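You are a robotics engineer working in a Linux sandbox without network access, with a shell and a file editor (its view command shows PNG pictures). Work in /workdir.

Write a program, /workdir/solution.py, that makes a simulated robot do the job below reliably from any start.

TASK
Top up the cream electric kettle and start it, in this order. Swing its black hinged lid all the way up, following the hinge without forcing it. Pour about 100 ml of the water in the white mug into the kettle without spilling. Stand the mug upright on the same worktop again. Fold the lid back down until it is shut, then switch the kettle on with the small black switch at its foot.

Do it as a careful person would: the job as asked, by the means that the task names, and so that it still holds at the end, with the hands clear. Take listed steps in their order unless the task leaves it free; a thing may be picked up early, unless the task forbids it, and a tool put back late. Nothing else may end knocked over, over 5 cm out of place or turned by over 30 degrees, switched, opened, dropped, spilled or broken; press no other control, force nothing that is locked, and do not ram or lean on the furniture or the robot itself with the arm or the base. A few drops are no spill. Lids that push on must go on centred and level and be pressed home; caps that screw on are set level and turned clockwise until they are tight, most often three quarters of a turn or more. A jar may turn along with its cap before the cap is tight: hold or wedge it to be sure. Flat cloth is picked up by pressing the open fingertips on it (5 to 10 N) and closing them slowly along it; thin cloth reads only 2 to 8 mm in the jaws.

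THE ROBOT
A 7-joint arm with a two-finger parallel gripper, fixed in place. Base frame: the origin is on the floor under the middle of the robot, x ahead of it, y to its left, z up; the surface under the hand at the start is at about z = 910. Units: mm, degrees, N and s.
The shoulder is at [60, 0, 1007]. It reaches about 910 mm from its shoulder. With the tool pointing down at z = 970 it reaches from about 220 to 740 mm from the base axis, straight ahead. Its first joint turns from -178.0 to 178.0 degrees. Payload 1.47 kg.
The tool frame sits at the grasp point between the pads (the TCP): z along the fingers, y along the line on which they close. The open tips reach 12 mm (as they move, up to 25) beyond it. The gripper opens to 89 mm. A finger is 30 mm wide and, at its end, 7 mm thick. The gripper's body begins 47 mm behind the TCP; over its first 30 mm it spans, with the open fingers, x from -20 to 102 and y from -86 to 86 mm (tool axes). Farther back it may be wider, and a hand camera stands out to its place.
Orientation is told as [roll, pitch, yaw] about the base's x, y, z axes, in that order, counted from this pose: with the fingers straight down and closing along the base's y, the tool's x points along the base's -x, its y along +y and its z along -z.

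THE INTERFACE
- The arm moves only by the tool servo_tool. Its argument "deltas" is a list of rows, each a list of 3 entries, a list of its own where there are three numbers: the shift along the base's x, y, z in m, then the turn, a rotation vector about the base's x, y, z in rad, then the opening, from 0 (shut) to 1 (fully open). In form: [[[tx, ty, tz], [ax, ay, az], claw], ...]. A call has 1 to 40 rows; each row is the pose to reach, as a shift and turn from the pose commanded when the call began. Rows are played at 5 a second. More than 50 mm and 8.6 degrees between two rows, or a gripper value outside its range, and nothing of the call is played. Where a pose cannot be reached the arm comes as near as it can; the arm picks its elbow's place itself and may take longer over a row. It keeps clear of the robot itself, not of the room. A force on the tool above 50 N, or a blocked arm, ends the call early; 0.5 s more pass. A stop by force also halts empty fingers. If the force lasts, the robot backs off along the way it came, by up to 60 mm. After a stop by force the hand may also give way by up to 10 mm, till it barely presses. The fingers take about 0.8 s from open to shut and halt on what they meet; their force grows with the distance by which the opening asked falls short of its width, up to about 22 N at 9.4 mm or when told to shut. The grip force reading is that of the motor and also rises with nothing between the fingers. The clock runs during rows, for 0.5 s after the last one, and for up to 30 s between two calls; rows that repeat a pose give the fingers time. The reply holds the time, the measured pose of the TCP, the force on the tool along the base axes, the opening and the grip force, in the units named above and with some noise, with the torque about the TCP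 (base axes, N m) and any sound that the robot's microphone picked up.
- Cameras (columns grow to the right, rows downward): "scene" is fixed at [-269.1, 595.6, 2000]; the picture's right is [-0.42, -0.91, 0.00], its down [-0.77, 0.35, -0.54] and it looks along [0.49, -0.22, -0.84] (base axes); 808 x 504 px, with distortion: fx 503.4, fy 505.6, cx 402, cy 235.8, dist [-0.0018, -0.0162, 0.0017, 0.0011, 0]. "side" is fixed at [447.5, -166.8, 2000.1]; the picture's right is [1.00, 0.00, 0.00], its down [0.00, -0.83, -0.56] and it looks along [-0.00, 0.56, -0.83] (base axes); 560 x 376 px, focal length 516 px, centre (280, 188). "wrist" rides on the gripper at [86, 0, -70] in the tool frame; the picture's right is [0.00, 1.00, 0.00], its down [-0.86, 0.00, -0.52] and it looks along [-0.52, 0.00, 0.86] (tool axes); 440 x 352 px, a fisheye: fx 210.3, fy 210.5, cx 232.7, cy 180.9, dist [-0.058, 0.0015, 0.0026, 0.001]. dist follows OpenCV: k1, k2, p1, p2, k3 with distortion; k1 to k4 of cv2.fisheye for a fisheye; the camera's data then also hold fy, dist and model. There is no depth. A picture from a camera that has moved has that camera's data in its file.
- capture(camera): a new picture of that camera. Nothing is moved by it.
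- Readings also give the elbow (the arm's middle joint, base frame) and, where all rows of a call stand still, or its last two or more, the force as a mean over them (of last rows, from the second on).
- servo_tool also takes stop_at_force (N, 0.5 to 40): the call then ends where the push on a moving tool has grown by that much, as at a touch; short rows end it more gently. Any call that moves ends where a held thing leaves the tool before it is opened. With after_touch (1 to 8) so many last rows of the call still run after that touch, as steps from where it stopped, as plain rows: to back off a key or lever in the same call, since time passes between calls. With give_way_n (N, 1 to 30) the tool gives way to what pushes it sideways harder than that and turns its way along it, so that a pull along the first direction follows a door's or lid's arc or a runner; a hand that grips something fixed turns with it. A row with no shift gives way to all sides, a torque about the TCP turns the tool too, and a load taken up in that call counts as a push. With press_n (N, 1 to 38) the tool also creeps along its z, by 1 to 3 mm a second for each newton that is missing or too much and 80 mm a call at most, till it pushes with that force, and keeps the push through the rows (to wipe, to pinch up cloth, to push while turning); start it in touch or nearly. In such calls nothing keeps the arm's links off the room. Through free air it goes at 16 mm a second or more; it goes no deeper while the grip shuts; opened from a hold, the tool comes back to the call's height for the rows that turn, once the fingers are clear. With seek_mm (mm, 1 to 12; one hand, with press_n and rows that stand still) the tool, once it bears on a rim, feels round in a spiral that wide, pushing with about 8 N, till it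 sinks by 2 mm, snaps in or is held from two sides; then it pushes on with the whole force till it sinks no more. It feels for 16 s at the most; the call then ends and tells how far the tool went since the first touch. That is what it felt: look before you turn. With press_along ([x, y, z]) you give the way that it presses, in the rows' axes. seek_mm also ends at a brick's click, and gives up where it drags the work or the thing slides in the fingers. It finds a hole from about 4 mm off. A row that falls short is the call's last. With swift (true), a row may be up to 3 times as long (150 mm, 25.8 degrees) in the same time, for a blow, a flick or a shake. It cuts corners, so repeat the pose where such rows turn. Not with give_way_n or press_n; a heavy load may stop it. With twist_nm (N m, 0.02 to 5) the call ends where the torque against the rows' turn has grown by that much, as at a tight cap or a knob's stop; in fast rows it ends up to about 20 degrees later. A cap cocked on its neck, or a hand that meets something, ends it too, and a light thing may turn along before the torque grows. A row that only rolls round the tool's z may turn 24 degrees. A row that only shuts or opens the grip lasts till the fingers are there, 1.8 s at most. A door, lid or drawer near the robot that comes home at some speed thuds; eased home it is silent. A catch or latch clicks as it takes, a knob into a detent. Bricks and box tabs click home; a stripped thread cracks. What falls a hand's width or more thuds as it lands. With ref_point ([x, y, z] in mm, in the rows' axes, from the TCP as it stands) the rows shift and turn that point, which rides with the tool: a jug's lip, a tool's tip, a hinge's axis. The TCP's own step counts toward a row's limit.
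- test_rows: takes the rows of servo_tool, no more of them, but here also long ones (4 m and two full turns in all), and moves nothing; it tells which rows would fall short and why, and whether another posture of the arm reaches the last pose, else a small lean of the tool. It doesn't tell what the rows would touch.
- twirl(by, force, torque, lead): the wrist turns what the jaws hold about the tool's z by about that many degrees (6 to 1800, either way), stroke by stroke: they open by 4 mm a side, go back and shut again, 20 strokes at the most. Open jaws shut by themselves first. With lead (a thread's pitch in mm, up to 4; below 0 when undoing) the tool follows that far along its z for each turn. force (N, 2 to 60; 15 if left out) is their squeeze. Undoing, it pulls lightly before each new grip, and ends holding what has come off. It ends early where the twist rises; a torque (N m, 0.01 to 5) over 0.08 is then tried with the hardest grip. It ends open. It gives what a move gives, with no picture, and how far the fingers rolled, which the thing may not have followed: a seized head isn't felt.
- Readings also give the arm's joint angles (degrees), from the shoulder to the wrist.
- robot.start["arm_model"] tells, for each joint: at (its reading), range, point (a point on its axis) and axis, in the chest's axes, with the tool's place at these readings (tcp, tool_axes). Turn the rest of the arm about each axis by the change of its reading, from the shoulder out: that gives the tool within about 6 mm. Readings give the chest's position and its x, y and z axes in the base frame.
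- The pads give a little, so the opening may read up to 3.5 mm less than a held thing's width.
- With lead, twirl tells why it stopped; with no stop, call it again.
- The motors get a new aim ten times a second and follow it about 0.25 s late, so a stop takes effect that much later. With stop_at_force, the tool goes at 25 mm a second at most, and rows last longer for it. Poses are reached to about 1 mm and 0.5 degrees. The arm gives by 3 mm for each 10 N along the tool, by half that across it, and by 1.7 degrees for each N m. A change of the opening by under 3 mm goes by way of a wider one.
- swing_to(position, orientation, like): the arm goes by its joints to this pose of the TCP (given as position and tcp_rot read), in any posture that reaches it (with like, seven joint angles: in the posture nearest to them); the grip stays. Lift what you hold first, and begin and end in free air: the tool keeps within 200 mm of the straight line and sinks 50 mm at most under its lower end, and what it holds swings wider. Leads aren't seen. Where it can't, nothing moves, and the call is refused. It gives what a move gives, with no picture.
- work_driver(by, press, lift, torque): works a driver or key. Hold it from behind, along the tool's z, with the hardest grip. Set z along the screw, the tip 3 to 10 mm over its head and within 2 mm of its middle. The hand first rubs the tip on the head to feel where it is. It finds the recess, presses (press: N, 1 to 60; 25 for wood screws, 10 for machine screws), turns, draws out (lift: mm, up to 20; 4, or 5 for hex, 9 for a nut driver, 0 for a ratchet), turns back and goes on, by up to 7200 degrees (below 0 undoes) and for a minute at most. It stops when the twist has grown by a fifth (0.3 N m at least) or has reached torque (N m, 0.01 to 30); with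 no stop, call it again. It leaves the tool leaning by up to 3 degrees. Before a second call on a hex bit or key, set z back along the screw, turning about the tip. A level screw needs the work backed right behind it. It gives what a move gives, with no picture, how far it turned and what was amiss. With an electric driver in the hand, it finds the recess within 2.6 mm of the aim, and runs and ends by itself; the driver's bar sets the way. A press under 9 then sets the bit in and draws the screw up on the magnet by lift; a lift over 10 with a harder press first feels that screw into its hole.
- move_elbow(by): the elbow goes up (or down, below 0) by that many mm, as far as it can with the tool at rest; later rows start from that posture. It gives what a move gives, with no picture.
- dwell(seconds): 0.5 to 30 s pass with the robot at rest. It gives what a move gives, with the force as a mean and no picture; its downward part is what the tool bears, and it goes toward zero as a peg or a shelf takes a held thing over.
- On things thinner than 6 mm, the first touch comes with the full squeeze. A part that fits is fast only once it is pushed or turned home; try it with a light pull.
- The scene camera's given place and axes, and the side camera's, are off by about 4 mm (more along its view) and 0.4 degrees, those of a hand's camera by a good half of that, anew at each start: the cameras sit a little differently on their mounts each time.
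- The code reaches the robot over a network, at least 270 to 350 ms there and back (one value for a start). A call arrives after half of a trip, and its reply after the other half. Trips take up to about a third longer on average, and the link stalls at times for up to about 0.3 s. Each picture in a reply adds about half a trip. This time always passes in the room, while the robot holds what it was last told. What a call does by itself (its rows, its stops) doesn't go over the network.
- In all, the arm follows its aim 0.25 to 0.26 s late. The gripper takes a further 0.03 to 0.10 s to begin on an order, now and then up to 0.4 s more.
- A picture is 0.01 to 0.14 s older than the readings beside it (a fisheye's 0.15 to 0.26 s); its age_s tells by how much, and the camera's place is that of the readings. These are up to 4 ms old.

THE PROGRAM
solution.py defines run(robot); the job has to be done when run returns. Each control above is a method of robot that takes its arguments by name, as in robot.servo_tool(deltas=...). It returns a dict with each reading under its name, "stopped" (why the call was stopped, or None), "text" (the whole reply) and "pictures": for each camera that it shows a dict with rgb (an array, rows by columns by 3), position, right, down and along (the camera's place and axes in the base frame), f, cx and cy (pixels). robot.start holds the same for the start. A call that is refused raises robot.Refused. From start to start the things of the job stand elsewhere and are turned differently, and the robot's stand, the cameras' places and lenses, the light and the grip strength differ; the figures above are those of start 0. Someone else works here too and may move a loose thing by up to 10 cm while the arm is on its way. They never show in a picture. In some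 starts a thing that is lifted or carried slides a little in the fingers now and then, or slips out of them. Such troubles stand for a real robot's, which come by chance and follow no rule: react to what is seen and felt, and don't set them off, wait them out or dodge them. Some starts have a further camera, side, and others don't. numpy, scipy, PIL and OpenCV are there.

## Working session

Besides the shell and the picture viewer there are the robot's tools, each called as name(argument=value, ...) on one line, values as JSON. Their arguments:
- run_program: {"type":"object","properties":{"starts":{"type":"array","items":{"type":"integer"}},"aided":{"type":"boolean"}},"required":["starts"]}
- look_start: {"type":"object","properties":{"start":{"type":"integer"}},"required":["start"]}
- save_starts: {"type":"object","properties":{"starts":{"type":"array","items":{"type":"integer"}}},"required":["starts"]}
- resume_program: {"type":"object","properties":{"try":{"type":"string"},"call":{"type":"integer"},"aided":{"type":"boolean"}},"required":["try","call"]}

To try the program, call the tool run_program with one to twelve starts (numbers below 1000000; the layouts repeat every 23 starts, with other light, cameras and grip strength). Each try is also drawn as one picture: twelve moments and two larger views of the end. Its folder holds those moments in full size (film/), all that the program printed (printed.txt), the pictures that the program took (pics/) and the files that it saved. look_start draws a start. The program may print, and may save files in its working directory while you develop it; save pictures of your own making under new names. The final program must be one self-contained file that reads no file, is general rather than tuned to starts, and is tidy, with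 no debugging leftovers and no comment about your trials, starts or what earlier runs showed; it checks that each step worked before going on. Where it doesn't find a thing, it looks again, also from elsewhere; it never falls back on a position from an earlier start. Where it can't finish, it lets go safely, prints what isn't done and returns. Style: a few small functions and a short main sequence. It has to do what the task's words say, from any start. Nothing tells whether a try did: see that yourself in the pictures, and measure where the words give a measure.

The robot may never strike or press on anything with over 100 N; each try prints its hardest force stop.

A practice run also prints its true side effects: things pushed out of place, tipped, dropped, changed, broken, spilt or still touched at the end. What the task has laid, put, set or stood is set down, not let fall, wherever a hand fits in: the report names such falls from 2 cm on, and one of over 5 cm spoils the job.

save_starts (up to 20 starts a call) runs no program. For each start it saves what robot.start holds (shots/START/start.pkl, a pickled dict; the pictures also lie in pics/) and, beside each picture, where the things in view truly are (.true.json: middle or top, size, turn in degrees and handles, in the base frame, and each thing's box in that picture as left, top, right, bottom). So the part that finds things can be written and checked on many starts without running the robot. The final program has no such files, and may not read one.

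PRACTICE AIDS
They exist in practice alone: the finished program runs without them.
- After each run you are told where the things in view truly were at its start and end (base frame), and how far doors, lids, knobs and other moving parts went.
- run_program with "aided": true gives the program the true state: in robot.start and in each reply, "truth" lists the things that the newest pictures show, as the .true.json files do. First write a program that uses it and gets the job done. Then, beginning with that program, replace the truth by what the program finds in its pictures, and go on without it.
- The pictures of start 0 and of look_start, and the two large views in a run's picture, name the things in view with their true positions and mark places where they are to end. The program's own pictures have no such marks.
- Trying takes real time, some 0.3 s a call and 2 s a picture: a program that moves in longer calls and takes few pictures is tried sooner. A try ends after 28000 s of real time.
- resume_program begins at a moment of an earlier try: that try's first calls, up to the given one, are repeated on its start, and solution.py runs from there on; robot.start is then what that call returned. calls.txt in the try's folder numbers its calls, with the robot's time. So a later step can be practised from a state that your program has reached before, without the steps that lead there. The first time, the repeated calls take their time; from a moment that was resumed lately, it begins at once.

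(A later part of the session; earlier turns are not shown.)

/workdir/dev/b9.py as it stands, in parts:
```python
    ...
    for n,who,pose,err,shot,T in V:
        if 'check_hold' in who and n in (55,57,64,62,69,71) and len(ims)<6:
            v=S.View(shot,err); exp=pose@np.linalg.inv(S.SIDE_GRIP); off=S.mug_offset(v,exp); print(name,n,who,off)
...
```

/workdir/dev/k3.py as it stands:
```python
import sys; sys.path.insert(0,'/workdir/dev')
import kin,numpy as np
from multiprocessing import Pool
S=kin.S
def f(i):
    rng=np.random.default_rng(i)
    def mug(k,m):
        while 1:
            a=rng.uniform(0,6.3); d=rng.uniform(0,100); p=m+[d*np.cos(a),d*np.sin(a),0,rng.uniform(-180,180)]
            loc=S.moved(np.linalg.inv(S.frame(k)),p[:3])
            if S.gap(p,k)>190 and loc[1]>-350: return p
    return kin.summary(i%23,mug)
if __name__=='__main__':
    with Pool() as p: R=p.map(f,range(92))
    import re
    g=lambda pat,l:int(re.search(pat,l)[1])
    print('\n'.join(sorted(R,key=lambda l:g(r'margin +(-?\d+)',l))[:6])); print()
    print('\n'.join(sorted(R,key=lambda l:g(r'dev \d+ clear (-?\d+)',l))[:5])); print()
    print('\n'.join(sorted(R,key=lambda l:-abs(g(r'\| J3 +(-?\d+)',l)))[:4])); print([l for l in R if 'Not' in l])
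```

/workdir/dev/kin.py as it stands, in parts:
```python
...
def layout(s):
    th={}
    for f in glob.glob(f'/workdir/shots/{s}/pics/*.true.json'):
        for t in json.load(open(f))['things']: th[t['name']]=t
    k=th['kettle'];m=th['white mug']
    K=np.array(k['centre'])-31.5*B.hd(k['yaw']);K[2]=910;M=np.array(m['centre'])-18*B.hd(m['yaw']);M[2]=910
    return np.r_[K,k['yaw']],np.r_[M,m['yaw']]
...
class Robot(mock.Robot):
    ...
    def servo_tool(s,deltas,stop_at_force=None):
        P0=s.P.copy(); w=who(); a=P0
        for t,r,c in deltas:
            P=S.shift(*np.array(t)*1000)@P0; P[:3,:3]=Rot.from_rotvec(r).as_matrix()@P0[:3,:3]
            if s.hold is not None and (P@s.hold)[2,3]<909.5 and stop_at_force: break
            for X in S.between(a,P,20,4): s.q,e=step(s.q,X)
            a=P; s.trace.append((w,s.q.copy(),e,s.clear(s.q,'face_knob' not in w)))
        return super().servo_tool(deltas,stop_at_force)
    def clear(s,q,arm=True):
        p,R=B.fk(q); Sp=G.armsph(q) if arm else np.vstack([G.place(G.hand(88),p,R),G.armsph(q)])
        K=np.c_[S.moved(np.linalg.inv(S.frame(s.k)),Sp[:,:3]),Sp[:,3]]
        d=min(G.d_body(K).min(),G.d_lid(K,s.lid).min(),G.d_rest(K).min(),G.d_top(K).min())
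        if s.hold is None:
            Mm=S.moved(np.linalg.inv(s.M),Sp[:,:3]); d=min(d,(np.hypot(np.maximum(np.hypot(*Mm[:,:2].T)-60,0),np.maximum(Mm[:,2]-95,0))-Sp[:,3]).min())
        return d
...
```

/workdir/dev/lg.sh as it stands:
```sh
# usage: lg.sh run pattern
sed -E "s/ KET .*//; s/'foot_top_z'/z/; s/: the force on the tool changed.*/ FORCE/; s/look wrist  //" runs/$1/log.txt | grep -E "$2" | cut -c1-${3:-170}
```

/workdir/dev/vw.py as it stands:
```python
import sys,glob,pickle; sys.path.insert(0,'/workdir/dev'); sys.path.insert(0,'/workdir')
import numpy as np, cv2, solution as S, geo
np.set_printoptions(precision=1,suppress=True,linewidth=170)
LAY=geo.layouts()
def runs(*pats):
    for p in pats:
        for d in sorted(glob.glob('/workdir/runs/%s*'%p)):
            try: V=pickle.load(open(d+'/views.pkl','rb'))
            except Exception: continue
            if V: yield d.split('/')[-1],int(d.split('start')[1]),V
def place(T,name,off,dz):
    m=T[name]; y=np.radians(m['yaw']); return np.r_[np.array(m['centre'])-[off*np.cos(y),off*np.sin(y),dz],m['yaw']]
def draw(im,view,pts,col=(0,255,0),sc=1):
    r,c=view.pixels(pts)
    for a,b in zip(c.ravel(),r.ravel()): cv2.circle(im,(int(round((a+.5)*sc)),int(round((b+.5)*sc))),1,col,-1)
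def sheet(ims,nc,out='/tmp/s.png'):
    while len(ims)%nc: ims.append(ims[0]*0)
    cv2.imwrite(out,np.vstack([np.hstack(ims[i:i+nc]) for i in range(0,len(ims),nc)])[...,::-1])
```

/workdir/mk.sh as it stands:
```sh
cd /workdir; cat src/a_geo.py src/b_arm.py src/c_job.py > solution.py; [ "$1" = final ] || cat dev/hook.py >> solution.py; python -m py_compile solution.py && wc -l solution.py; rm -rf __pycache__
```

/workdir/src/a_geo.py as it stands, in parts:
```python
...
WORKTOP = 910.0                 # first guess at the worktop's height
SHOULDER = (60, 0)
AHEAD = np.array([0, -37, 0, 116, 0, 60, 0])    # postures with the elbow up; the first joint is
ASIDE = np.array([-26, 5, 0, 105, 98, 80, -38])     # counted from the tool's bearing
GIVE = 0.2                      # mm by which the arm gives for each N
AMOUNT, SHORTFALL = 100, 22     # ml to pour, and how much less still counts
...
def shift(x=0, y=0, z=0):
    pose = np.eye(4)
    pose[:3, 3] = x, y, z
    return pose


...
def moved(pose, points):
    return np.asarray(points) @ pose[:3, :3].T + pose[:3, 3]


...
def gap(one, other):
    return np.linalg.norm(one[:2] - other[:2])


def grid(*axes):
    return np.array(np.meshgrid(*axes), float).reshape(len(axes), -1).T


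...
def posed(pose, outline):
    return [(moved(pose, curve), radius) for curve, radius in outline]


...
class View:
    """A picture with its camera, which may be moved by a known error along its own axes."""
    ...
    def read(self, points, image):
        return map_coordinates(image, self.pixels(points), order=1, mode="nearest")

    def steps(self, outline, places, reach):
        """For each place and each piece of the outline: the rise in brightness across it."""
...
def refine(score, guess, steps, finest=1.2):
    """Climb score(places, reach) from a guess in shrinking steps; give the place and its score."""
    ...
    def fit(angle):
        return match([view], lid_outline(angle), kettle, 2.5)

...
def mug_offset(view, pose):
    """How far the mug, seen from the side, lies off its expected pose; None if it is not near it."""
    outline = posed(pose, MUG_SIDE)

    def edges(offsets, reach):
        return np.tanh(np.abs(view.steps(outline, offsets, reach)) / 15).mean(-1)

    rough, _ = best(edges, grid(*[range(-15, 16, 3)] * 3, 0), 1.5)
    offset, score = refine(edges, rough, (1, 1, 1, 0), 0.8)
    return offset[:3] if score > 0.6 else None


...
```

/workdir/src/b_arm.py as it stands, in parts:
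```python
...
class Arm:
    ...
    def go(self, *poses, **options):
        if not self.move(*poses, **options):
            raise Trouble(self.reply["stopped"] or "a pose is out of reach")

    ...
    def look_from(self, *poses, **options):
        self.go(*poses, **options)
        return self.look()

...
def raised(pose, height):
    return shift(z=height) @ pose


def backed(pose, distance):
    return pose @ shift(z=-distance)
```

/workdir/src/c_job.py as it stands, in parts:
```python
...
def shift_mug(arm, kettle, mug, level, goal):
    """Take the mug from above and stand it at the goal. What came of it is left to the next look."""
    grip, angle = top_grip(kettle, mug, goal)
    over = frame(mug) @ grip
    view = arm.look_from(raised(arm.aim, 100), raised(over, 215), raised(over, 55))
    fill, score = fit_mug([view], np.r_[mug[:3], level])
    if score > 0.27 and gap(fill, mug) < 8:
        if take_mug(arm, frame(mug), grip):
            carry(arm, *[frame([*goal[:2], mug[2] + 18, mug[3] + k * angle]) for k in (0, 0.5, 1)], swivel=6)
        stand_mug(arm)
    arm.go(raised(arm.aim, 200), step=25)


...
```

View /tmp/s.png

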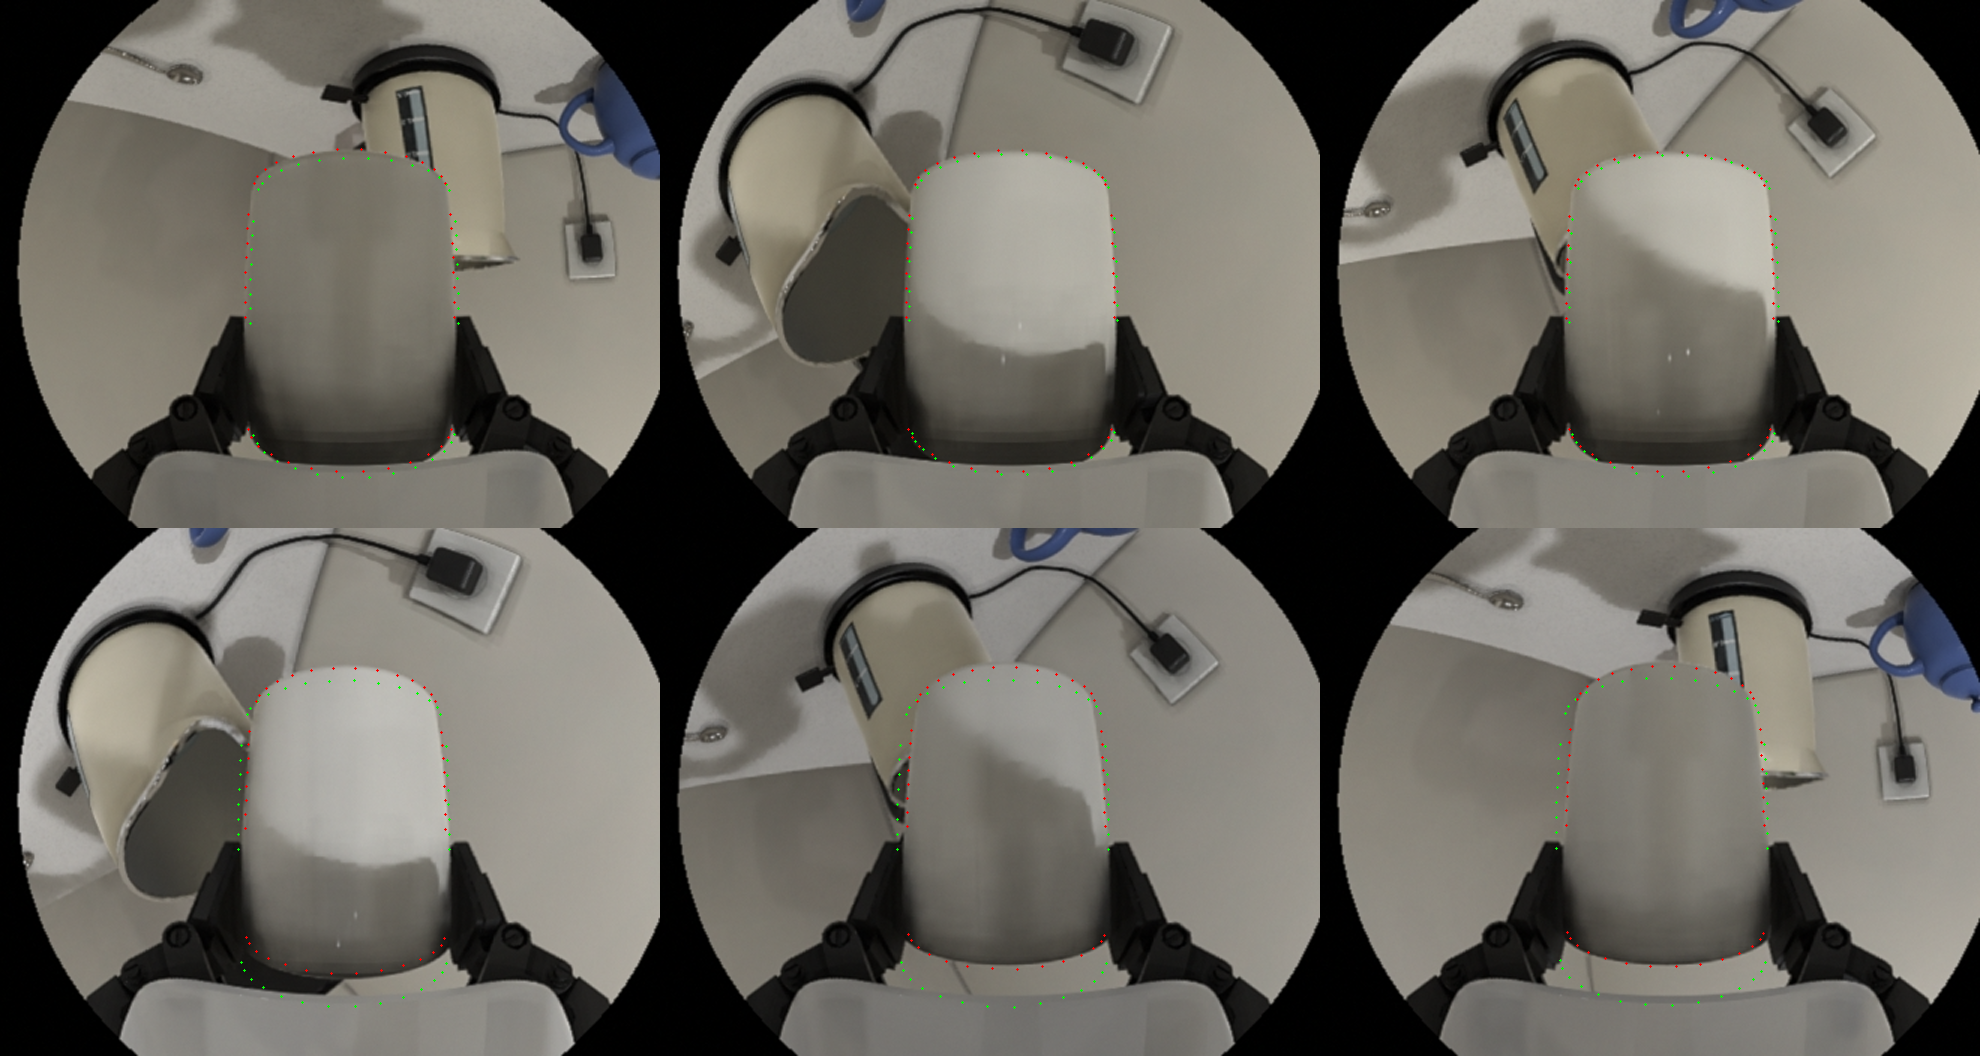

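```bash
cd /workdir && cat > dev/b10.py <<'E'
from vw import *
import time
def mk(step,k,reach,con=15):
    def f(view,pose):
        outline=S.posed(pose,S.MUG_SIDE)
        def edges(o,r): return np.tanh(np.abs(view.steps(outline,o,r))/con).mean(-1)
        G=S.grid(*[np.arange(-15,16,step)]*3,0); sc=edges(G,reach)
        c=[np.zeros(4)]*(k<0)+list(G[np.argsort(-sc)[:abs(k)]])
        o,s=max((S.refine(edges,g,(1,1,1,0),0.8) for g in c),key=lambda x:x[1])
        return o[:3],s
    return f
F={'cur':mk(3,1,1.5),'z+1':mk(3,-1,1.5),'z+4':mk(3,-4,1.5),'s2':mk(2,1,1.5),'s2z':mk(2,-1,1.5),'z+4c25':mk(3,-4,1.5,25)}
rng=np.random.default_rng(0); R={k:[] for k in F}; names=[]
for name,st,V in runs('019','02'):
    for n,who,pose,err,shot,T in V:
        if 'check_hold' in who and 'white mug' in T:
            c=S.moved(np.linalg.inv(pose),T['white mug']['centre']); slide=c[2]-32.5
            v=S.View(shot,err); exp=pose@S.shift(0,0,slide)@np.linalg.inv(S.SIDE_GRIP)
            for i in range(3):
                d=rng.normal(0,1.5,3)-(i==2)*pose[:3,2]*rng.uniform(3,8); names.append((name,n,round(slide)))
                for k,f in F.items():
                    o,s=f(v,S.shift(*d)@exp); R[k].append([*(pose[:3,:3].T@(o+d)),s])
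for k,r in R.items():
    r=np.array(r); e=np.linalg.norm(r[:,:3]-np.median(r[:,:3],0),axis=1)
    print(k,len(r),'median',np.median(r,0).round(2).tolist(),'p90 %.1f'%np.percentile(e,90),'>4:',(e>4).sum(),'>6:',(e>6).sum(),'minscore %.2f'%r[:,3].min(),[(names[i],round(e[i]),round(r[i,3],2)) for i in np.argsort(-e)[:3]])
E
time python dev/b10.py
```

```text
cur 120 median [1.14, -0.46, 0.87, 0.82] p90 2.4 >4: 3 >6: 1 minscore 0.64 [(('022_start105', 60, 4), 8, np.float64(0.74)), (('022_start111', 71, 10), 5, np.float64(0.65)), (('022_start111', 69, 10), 5, np.float64(0.71))]
z+1 120 median [1.12, -0.53, 0.82, 0.82] p90 2.2 >4: 1 >6: 0 minscore 0.64 [(('022_start111', 71, 10), 5, np.float64(0.65)), (('022_start105', 71, 5), 3, np.float64(0.79)), (('022_start105', 71, 5), 3, np.float64(0.79))]
z+4 120 median [1.13, -0.53, 0.8, 0.82] p90 2.3 >4: 2 >6: 0 minscore 0.64 [(('022_start111', 71, 10), 5, np.float64(0.65)), (('022_start111', 71, 10), 5, np.float64(0.65)), (('022_start105', 71, 5), 3, np.float64(0.79))]
s2 120 median [1.16, -0.42, 0.87, 0.82] p90 2.1 >4: 2 >6: 0 minscore 0.64 [(('022_start111', 71, 10), 5, np.float64(0.65)), (('022_start111', 71, 10), 5, np.float64(0.65)), (('022_start105', 71, 5), 3, np.float64(0.79))]
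s2z 120 median [1.14, -0.53, 0.82, 0.82] p90 2.2 >4: 2 >6: 0 minscore 0.64 [(('022_start111', 71, 10), 5, np.float64(0.65)), (('022_start111', 71, 10), 5, np.float64(0.65)), (('022_start105', 71, 5), 3, np.float64(0.79))]
z+4c25 120 median [1.02, -0.5, 0.57, 0.7] p90 2.3 >4: 0 >6: 0 minscore 0.51 [(('022_start111', 71, 10), 3, np.float64(0.56)), (('022_start111', 71, 10), 3, np.float64(0.56)), (('022_start111', 73, 9), 3, np.float64(0.51))]
real	1m58.244s
user	1m45.569s
sys	0m5.854s
```

```bash
cd /workdir && python - <<'E'
p='src/a_geo.py'; s=open(p).read()
s=s.replace('''    offset, score = refine(edges, rough, (1, 1, 1, 0), 0.8)
''','''    fits = [refine(edges, guess, (1, 1, 1, 0), 0.8) for guess in (np.zeros(4), rough)]
    offset, score = max(fits, key=lambda fit: fit[1])
''')
s=s.replace('''AHEAD = np.array([0, -37, 0, 116, 0, 60, 0])    # postures with the elbow up; the first joint is
ASIDE = np.array([-26, 5, 0, 105, 98, 80, -38])     # counted from the tool's bearing
''','''AHEAD = np.array([0, -37, 0, 116, 0, 60, 0])        # joint angles with the elbow up, the first counted from the
ASIDE = np.array([-26, 5, 0, 105, 98, 80, -38])     # tool's bearing: facing the kettle, and at its raised lid
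''').replace("SHOULDER = (60, 0)","SHOULDER = np.array([60, 0])")
open(p,'w').write(s)
p='src/b_arm.py'; s=open(p).read()
s=s.replace('''def backed(pose, distance):
    return pose @ shift(z=-distance)
''','''def backed(pose, distance):
    return pose @ shift(z=-distance)


def aloft(pose):
    """The pose lifted till the hand clears the kettle, and drawn in as far as the arm's reach there demands."""
    inward = (SHOULDER - pose[:2, 3]) * max(1 - 520 / gap(pose[:, 3], SHOULDER), 0)
    return shift(*inward, WORKTOP + 285 - pose[2, 3]) @ pose
''')
open(p,'w').write(s)
p='src/c_job.py'; s=open(p).read()
s=s.replace("arm.look_from(raised(arm.aim, 100), raised(over, 215), raised(over, 55))","arm.look_from(aloft(arm.aim), aloft(over), raised(over, 55))")
s=s.replace("arm.go(raised(arm.aim, 200), step=25)","arm.go(raised(arm.aim, 50), aloft(arm.aim), step=25)")
open(p,'w').write(s)
p='dev/kin.py'; s=open(p).read()
s=s.replace("s.clear(s.q,'face_knob' not in w)","s.clear(s.q,True)")
open(p,'w').write(s)
E
sh mk.sh final; time python dev/k3.py; sh mk.sh
```

```text
747 solution.py
 4 b  46 margin  28 J4 ready_mug/find_mug | J3  -63 itch_on/press_paddle | e 0 | arm clear 119 press_paddle | swings 8 dev 89 clear 45 (ends 57) survey/swing 
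 4 b  46 margin  28 J4 ready_mug/find_mug | J3  -63 itch_on/press_paddle | e 0 | arm clear 119 press_paddle | swings 8 dev 89 clear 45 (ends 57) survey/swing 
 4 b  46 margin  29 J4 ready_mug/find_mug | J3  -63 itch_on/press_paddle | e 0 | arm clear 119 press_paddle | swings 8 dev 89 clear 45 (ends 57) survey/swing 
16 b  51 margin  29 J4 ready_mug/find_mug | J3  -61 itch_on/press_paddle | e 0 | arm clear 118 press_paddle | swings 8 dev 92 clear 44 (ends 57) survey/swing 
 6 b  42 margin  30 J4 pour_from/take_mug | J3  -60 itch_on/press_paddle | e 0 | arm clear 121 press_paddle | swings 8 dev 85 clear 45 (ends 57) survey/swing 
 6 b  42 margin  30 J4 pour_from/take_mug | J3  -60 itch_on/press_paddle | e 0 | arm clear 121 press_paddle | swings 8 dev 85 clear 45 (ends 57) survey/swing 

 2 b  42 margin  38 J4 ready_mug/find_mug | J3  -33 switch_on | e 0 | arm clear 120 press_paddle | swings 8 dev 77 clear 41 (ends 57) survey/swing 
11 b  42 margin  46 J4 top_up | J3  -33 switch_on | e 0 | arm clear 118 follow_hinge | swings 8 dev 77 clear 41 (ends 57) survey/swing 
18 b  42 margin  46 J4 top_up | J3  -33 switch_on | e 0 | arm clear 120 press_paddle | swings 8 dev 77 clear 41 (ends 57) survey/swing 
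 2 b  42 margin  36 J4 ready_mug/find_mug | J3  -33 switch_on | e 0 | arm clear 120 press_paddle | swings 8 dev 77 clear 41 (ends 57) survey/swing 
11 b  42 margin  46 J4 top_up | J3  -33 switch_on | e 0 | arm clear 114 follow_hinge | swings 8 dev 77 clear 41 (ends 57) survey/swing 

 4 b  46 margin  29 J4 ready_mug/find_mug | J3  -63 itch_on/press_paddle | e 0 | arm clear 119 press_paddle | swings 8 dev 89 clear 45 (ends 57) survey/swing 
12 b  46 margin  36 J4 pour_from/take_mug | J3  -63 itch_on/press_paddle | e 0 | arm clear 119 press_paddle | swings 8 dev 89 clear 45 (ends 57) survey/swing 
22 b  46 margin  35 J4 ready_mug/find_mug | J3  -63 itch_on/press_paddle | e 0 | arm clear 119 press_paddle | swings 8 dev 89 clear 45 (ends 57) survey/swing 
 4 b  46 margin  31 J4 ready_mug/find_mug | J3  -63 itch_on/press_paddle | e 0 | arm clear 119 press_paddle | swings 8 dev 89 clear 45 (ends 57) survey/swing 
[]
802 solution.py
real	2m26.832s
user	4m25.049s
sys	0m0.881s
```

run_program(starts=[109,119,131], aided=true)

```text
start 109: the program ran to its end; ended at 239 s after 110 calls; force stops 0; side effects: none; picture: runs/023_start109/film.png
truly, at the start (base frame, mm): kettle lid middle [499.0, 534.0, 1125.0], turned to -0.0 degrees (shut 0.0, open 82.0); white mug middle [283.0, 306.0, 957.0], turned 76.0 degrees; kettle middle [518.0, 514.0, 1024.0], turned -45.0 degrees; right wash counter worktop top [361.0, 541.0, 910.0], turned -45.0 degrees; kettle switch middle [467.0, 429.0, 948.0], turned to 0.0 degrees (shut 0.0, open 14.0)
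truly, at the end (base frame, mm): kettle lid middle [500.0, 534.0, 1125.0], turned to -0.0 degrees (shut 0.0, open 82.0); white mug middle [337.0, 439.0, 957.0], turned 26.0 degrees; kettle middle [520.0, 514.0, 1024.0], turned -44.0 degrees; right wash counter worktop top [361.0, 541.0, 910.0], turned -45.0 degrees; kettle switch middle [470.0, 429.0, 939.0], turned to 14.0 degrees (shut 0.0, open 14.0); teaspoon middle [410.0, 226.0, 917.0], turned 45.0 degrees; kettle base middle [496.0, 536.0, 921.0], turned -45.0 degrees; striped dish cloth middle [137.0, 530.0, 911.0]
truly, parts that move: kettle lid turns from 0 (shut) to 82 (open) degrees: -0 at the start, -0 to 82 on the way, -0 at the end; kettle switch turns from 0 (shut) to 14 (open) degrees: 0 at the start, 0 to 14 on the way, 14 at the end
Poured about 108 ml.

start 119: the program ran to its end; ended at 249 s after 110 calls; force stops 0; side effects: none; picture: runs/023_start119/film.png
truly, at the start (base frame, mm): kettle lid middle [499.0, 463.0, 1125.0], turned to -0.0 degrees (shut 0.0, open 82.0); white mug middle [278.0, 209.0, 957.0], turned -61.0 degrees; kettle middle [519.0, 443.0, 1024.0], turned -45.0 degrees; right wash counter worktop top [361.0, 471.0, 910.0], turned -45.0 degrees; kettle switch middle [467.0, 358.0, 948.0], turned to 0.0 degrees (shut 0.0, open 14.0)
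truly, at the end (base frame, mm): kettle lid middle [500.0, 462.0, 1125.0], turned to -0.0 degrees (shut 0.0, open 82.0); white mug middle [339.0, 364.0, 957.0], turned 30.0 degrees; kettle middle [519.0, 443.0, 1024.0], turned -44.0 degrees; right wash counter worktop top [361.0, 471.0, 910.0], turned -45.0 degrees; kettle switch middle [470.0, 358.0, 939.0], turned to 14.0 degrees (shut 0.0, open 14.0); teaspoon middle [410.0, 156.0, 917.0], turned 45.0 degrees; kettle base middle [497.0, 465.0, 921.0], turned -45.0 degrees; striped dish cloth middle [137.0, 460.0, 911.0]
truly, parts that move: kettle lid turns from 0 (shut) to 82 (open) degrees: -0 at the start, -0 to 82 on the way, -0 at the end; kettle switch turns from 0 (shut) to 14 (open) degrees: 0 at the start, 0 to 14 on the way, 14 at the end; top wash counter drawer slides from 0 (shut) to 475 (open) mm: 0 at the start, 0 to 0 on the way, 0 at the end; second wash counter drawer slides from 0 (shut) to 475 (open) mm: 0 at the start, 0 to 0 on the way, 0 at the end
Poured about 111 ml.

start 131: the program ran to its end; ended at 249 s after 112 calls; force stops 0; side effects: none; picture: runs/023_start131/film.png
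truly, at the start (base frame, mm): kettle lid middle [464.0, 499.0, 1125.0], turned to -0.0 degrees (shut 0.0, open 82.0); white mug middle [225.0, 302.0, 957.0], turned -85.0 degrees; kettle middle [483.0, 479.0, 1024.0], turned -45.0 degrees; right wash counter worktop top [325.0, 506.0, 910.0], turned -45.0 degrees; kettle switch middle [432.0, 393.0, 948.0], turned to 0.0 degrees (shut 0.0, open 14.0)
truly, at the end (base frame, mm): kettle lid middle [464.0, 498.0, 1125.0], turned to -0.0 degrees (shut 0.0, open 82.0); white mug middle [301.0, 405.0, 957.0], turned 21.0 degrees; kettle middle [484.0, 478.0, 1024.0], turned -44.0 degrees; right wash counter worktop top [325.0, 506.0, 910.0], turned -45.0 degrees; kettle switch middle [434.0, 393.0, 939.0], turned to 14.0 degrees (shut 0.0, open 14.0); teaspoon middle [375.0, 191.0, 917.0], turned 45.0 degrees; kettle base middle [461.0, 501.0, 921.0], turned -45.0 degrees; striped dish cloth middle [101.0, 495.0, 911.0]
truly, parts that move: kettle lid turns from 0 (shut) to 82 (open) degrees: -0 at the start, -0 to 82 on the way, -0 at the end; kettle switch turns from 0 (shut) to 14 (open) degrees: 0 at the start, 0 to 14 on the way, 14 at the end; top wash counter drawer slides from 0 (shut) to 475 (open) mm: 0 at the start, 0 to 0 on the way, 0 at the end; second wash counter drawer slides from 0 (shut) to 475 (open) mm: 0 at the start, 0 to 0 on the way, 0 at the end
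Poured about 102 ml.
```

```bash
cd /workdir && sh dev/lg.sh 023_start119 "swing |swing_lid|follow_hinge|settle|press_paddle|stand_mug [0-9]|pour/load" 150 | cut -c1-150; for s in 109 131; do sh dev/lg.sh 023_start$s "/swing " 110; done
```

```text
#2 get_ready/swing 6.4 e [0.1 0.3 0.1] q 45 -42 4 119 -1 61 6 F -0.2 0.6 -0.3 T 0.04 -0.03 0.01 w 88.8  
#5 survey/swing 9.5 e [0.1 0.3 0.1] q 45 -42 4 119 -1 61 6 F 0.4 -0.5 -0.7 T -0.03 0.0 -0.02 w 88.8  
#8 face_knob/swing 13.2 e [0.0 0.2 -0.6] q 34 -18 8 113 20 37 -22 F 0.2 -0.2 -0.2 T 0.02 -0.03 0.01 w 88.8  
#9 swing_lid/look_from 14.4 e [-0.1 -0.3 -0.1] q 34 -16 9 113 20 34 -22 F -0.3 0.1 -0.6 T -0.03 -0.02 -0.01 w 44.2  
#11 swing_lid/carry_knob 17.1 e [0.2 -1.5 -0.6] q 35 -5 12 110 17 26 -20 F 0.7 0.6 0.2 T -0.02 0.02 0.03 w 44.2  
#12 swing_lid/carry_knob 19.5 e [-0.2 -0.1 -0.4] q 35 -1 13 109 15 23 -19 F 0.3 -0.7 0.5 T 0.0 -0.02 -0.03 w 44.2  
#15 carry_knob/follow_hinge 24.9 e [0.0 0.1 -0.8] q 33 -1 10 105 38 29 -30 F -1.6 -3.6 -1.7 T -0.04 0.01 0.09 w 23.3  
#16 carry_knob/follow_hinge 27.1 e [0.3 -0.1 -1.0] q 31 0 8 103 56 37 -37 F -0.1 -2.4 -3.0 T 0.03 0.02 0.08 w 23.3  
#17 carry_knob/follow_hinge 29.3 e [-0.1 0.0 -1.1] q 28 2 5 102 70 46 -40 F 0.8 -1.1 -6.9 T 0.03 0.07 -0.01 w 23.3  
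#18 carry_knob/follow_hinge 31.6 e [0.1 -0.4 -0.4] q 25 4 3 101 83 54 -41 F -1.0 -1.1 -6.3 T -0.01 0.11 0.01 w 23.3  
#19 carry_knob/follow_hinge 34.0 e [0.4 -0.0 -0.1] q 22 6 2 102 93 62 -40 F -1.0 -1.7 -5.8 T 0.03 -0.11 0.13 w 23.3  
#20 carry_knob/follow_hinge 36.2 e [0.5 0.3 0.6] q 19 10 1 104 103 70 -38 F -1.9 0.9 -3.1 T -0.11 -0.17 0.06 w 23.3  
#22 swing_lid/carry_knob 39.9 e [0.9 -0.4 0.9] q 16 7 0 107 102 73 -38 F -0.8 -0.3 0.3 T 0.01 -0.01 -0.03 w 44.7  
#23 swing_lid/look_from 41.6 e [-0.4 -0.5 -0.3] q 12 2 -4 112 97 80 -38 F -0.3 -0.3 -0.2 T -0.01 -0.01 0.0 w 44.7  
#25 survey/swing 45.1 e [-0.1 -0.3 -0.1] q 45 -42 1 119 1 61 0 F 1.6 0.1 -0.3 T 0.06 0.03 0.07 w 44.7  
#37 take_mug/settle 65.8 e [0.1 0.6 0.1] q 26 -35 18 144 10 70 60 F 0.1 0.0 0.7 T 0.02 0.01 -0.02 w 89.1  
#41 shift_mug/stand_mug 80.2 e [0.1 -1.2 5.4] q 29 -6 23 121 3 65 -15 F -0.3 0.5 -3.8 T -0.04 -0.04 0.0 w 79.2 stopped in row 17 FORCE
#44 survey/swing 86.4 e [0.2 0.1 0.1] q 45 -42 1 119 1 61 0 F 0.7 0.1 -0.7 T -0.01 0.03 -0.01 w 88.4  
#63 pour/load 139.4 e [-0.1 -0.1 -0.5] q 60 5 -4 92 -32 41 -74 F 0.07 0.05 -4.36 T -0.11 0.04 -0.03 w 77.9   HELD [5.9 6.8 33.2] tilt 48 z [1129.0, 12
#65 pour/load 144.7 e [-0.8 0.1 -0.8] q 58 5 -2 93 -32 41 -74 F -0.07 0.05 -3.38 T -0.07 0.02 -0.03 w 77.7   HELD [5.2 7.0 33.4] tilt 48 z [1129.0, 12
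#66 pour/load 160.6 e [-0.8 0.1 -0.9] q 58 5 -2 93 -32 41 -74 F 0.05 -0.01 -3.27 T -0.11 -0.02 0.01 w 77.7   HELD [5.2 7.1 33.3] tilt 48 z [1129.0, 12
#73 pour_from/stand_mug 178.7 e [0.2 0.3 3.5] q 65 -18 7 146 -69 50 -67 F -0.2 0.5 -2.0 T 0.03 0.05 0.01 w 77.7 stopped in row 28 FORCE
#78 survey/swing 191.0 e [-0.0 0.1 0.3] q 45 -42 1 119 1 61 0 F -0.4 -1.0 0.3 T 0.0 -0.01 0.01 w 88.9  
#81 face_knob/swing 196.0 e [0.3 -0.3 0.5] q 4 4 0 111 95 84 -38 F 0.9 0.8 -0.1 T 0.01 0.01 -0.03 w 88.9  
#82 swing_lid/look_from 197.8 e [-0.1 0.2 0.2] q 6 5 2 110 96 82 -38 F -0.1 0.3 0.1 T 0.03 0.0 0.05 w 43.9  
#84 swing_lid/carry_knob 200.5 e [0.3 0.3 -0.5] q 11 8 6 105 100 72 -38 F -0.6 1.0 0.0 T 0.03 -0.01 0.0 w 43.9  
#85 swing_lid/carry_knob 203.1 e [-0.3 -0.3 -0.8] q 13 10 8 103 101 69 -38 F 1.0 0.0 0.3 T -0.02 0.01 0.03 w 43.9  
#88 carry_knob/follow_hinge 208.4 e [0.1 -0.8 0.3] q 16 7 8 101 91 62 -40 F 0.2 0.7 1.0 T 0.01 0.03 0.02 w 23.7  
#89 carry_knob/follow_hinge 210.7 e [-0.1 -0.6 0.6] q 19 4 10 101 81 54 -41 F -0.7 -0.4 0.3 T 0.0 -0.02 -0.02 w 23.7  
#90 carry_knob/follow_hinge 213.0 e [-0.6 -0.1 0.8] q 22 2 12 101 68 45 -41 F 0.5 1.0 2.7 T -0.07 -0.07 -0.03 w 23.7  
#91 carry_knob/follow_hinge 215.4 e [-0.2 -0.2 1.0] q 25 0 14 103 54 37 -38 F -0.9 0.7 1.3 T 0.0 0.0 -0.03 w 23.7  
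#92 carry_knob/follow_hinge 217.7 e [-0.4 0.2 0.6] q 27 -1 17 106 37 29 -32 F -1.0 1.5 1.7 T -0.01 -0.09 -0.15 w 23.7  
#93 carry_knob/follow_hinge 220.0 e [0.2 -0.6 3.5] q 28 -1 19 109 15 23 -20 F -0.3 -0.6 5.9 T 0.07 0.13 0.01 w 23.7  |heard: click 
#94 follow_hinge/settle 221.3 e [0.2 -1.2 6.9] q 28 -1 19 109 14 22 -20 F 0.4 -2.1 7.5 T 0.01 0.1 0.0 w 23.7  
#96 swing_lid/carry_knob 225.3 e [-0.2 0.7 -3.2] q 28 -6 18 112 17 25 -22 F 0.0 0.6 1.0 T 0.02 0.0 0.01 w 44.9  
#97 swing_lid/look_from 226.9 e [0.4 -0.1 -3.4] q 28 -16 14 114 24 34 -27 F 0.2 0.8 0.8 T -0.02 0.01 -0.01 w 44.9  
#99 survey/swing 229.4 e [-0.0 -0.2 0.1] q 45 -42 1 119 1 61 0 F -0.1 -0.3 -0.1 T -0.01 -0.03 -0.02 w 44.9  
#104 switch_on/press_paddle 237.4 e [0.5 0.0 1.1] q 90 -8 -54 130 45 29 -77 F -1.1 -0.4 -1.0 T -0.01 -0.01 -0.02 w 0.1  
#105 switch_on/press_paddle 239.3 e [-0.2 -0.4 0.2] q 91 -6 -55 131 50 28 -81 F 0.0 0.1 0.0 T 0.01 0.04 0.0 w 0.1  
#106 switch_on/press_paddle 241.8 e [0.1 -0.2 -0.3] q 92 -5 -56 131 53 28 -84 F -0.4 0.1 0.6 T 0.01 -0.03 0.02 w 0.1  |heard: click 
#107 switch_on/press_paddle 243.7 e [-1.2 -0.5 -0.0] q 88 -10 -52 130 42 29 -74 F 0.3 -0.5 0.1 T 0.03 0.01 0.0 w 0.1  
#110 switch_on/swing 248.6 e [0.3 -0.1 0.2] q 46 -43 1 120 0 61 0 F 0.5 -1.0 0.4 T 0.02 0.0 0.04 w 0.1  
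#2 get_ready/swing 5.4 e [0.0 -0.0 -0.1] q 48 -34 5 114 -2 58 7 F 0.0 -1.0 -0.3 T -0.02 0.0 -0.03 w 88.9  
#5 survey/swing 8.2 e [-0.2 0.1 0.0] q 48 -34 5 114 -2 58 7 F -0.2 -1.1 0.3 T 0.0 0.01 0.0 w 88.9  
#8 face_knob/swing 11.4 e [-0.2 0.0 -0.7] q 29 -9 20 104 12 35 -12 F 0.4 -0.9 -1.0 T 0.01 -0.01 -0.02 w 88.9  
#25 survey/swing 43.1 e [-0.1 0.2 0.6] q 47 -32 7 112 -3 58 11 F -1.1 0.7 1.0 T 0.0 0.0 0.01 w 44.9  
#43 survey/swing 80.1 e [-0.2 0.2 0.5] q 47 -32 7 112 -3 58 11 F -0.3 -0.5 0.2 T 0.0 -0.02 0.01 w 89.1  
#77 survey/swing 181.7 e [-0.3 0.2 -1.0] q 48 -32 7 113 -3 58 10 F -0.2 -0.4 0.3 T -0.01 0.02 -0.01 w 88.8  
#80 face_knob/swing 186.5 e [0.1 -0.9 -0.1] q 18 4 -3 110 101 74 -39 F 0.3 0.7 0.8 T -0.03 -0.03 0.03 w 88.8  
#98 survey/swing 219.3 e [-0.1 -0.8 -0.2] q 48 -32 6 113 -3 58 10 F 0.8 0.1 0.3 T 0.02 0.0 0.0 w 45.2  
#110 switch_on/swing 238.9 e [-0.3 -0.4 -0.2] q 48 -33 6 114 -3 58 9 F -0.8 0.7 -0.2 T -0.01 -0.01 0.02 w 0.3 
#2 get_ready/swing 6.4 e [-0.2 0.0 -0.1] q 44 -42 12 118 -2 62 15 F 1.0 0.4 0.5 T -0.03 0.03 0.0 w 89.0  
#5 survey/swing 9.3 e [-0.3 -0.1 0.0] q 44 -42 12 118 -2 62 14 F 0.1 -0.8 0.0 T 0.0 0.02 0.0 w 89.0  
#8 face_knob/swing 12.8 e [0.0 0.0 -0.1] q 31 -18 17 113 16 35 -14 F 1.5 1.1 -0.7 T 0.0 -0.01 0.02 w 89.0  
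#26 survey/swing 45.6 e [-0.7 -0.3 -0.0] q 49 -41 7 118 -3 62 10 F -0.5 0.1 0.6 T 0.03 -0.01 0.0 w 44.6  
#45 survey/swing 87.0 e [-0.0 -0.5 -0.0] q 48 -41 7 118 -3 62 11 F -0.8 -0.7 -0.4 T 0.04 0.01 0.0 w 88.8  
#79 survey/swing 189.8 e [-0.7 0.4 -0.3] q 48 -41 7 118 -3 62 11 F -0.8 1.3 1.8 T -0.05 -0.03 -0.01 w 88.8  
#82 face_knob/swing 194.7 e [-0.3 0.0 0.0] q 21 -3 -9 119 99 77 -40 F 0.4 0.3 0.3 T 0.03 -0.02 -0.01 w 88.8  
#100 survey/swing 228.4 e [-0.7 -0.1 -0.4] q 49 -42 6 118 -2 61 10 F 0.1 -0.5 0.7 T -0.02 -0.01 -0.02 w 44.9  
#112 switch_on/swing 248.4 e [0.3 0.2 0.0] q 46 -42 8 118 -1 62 9 F 0.1 -0.4 -0.4 T 0.0 0.0 0.01 w 0.0  
```

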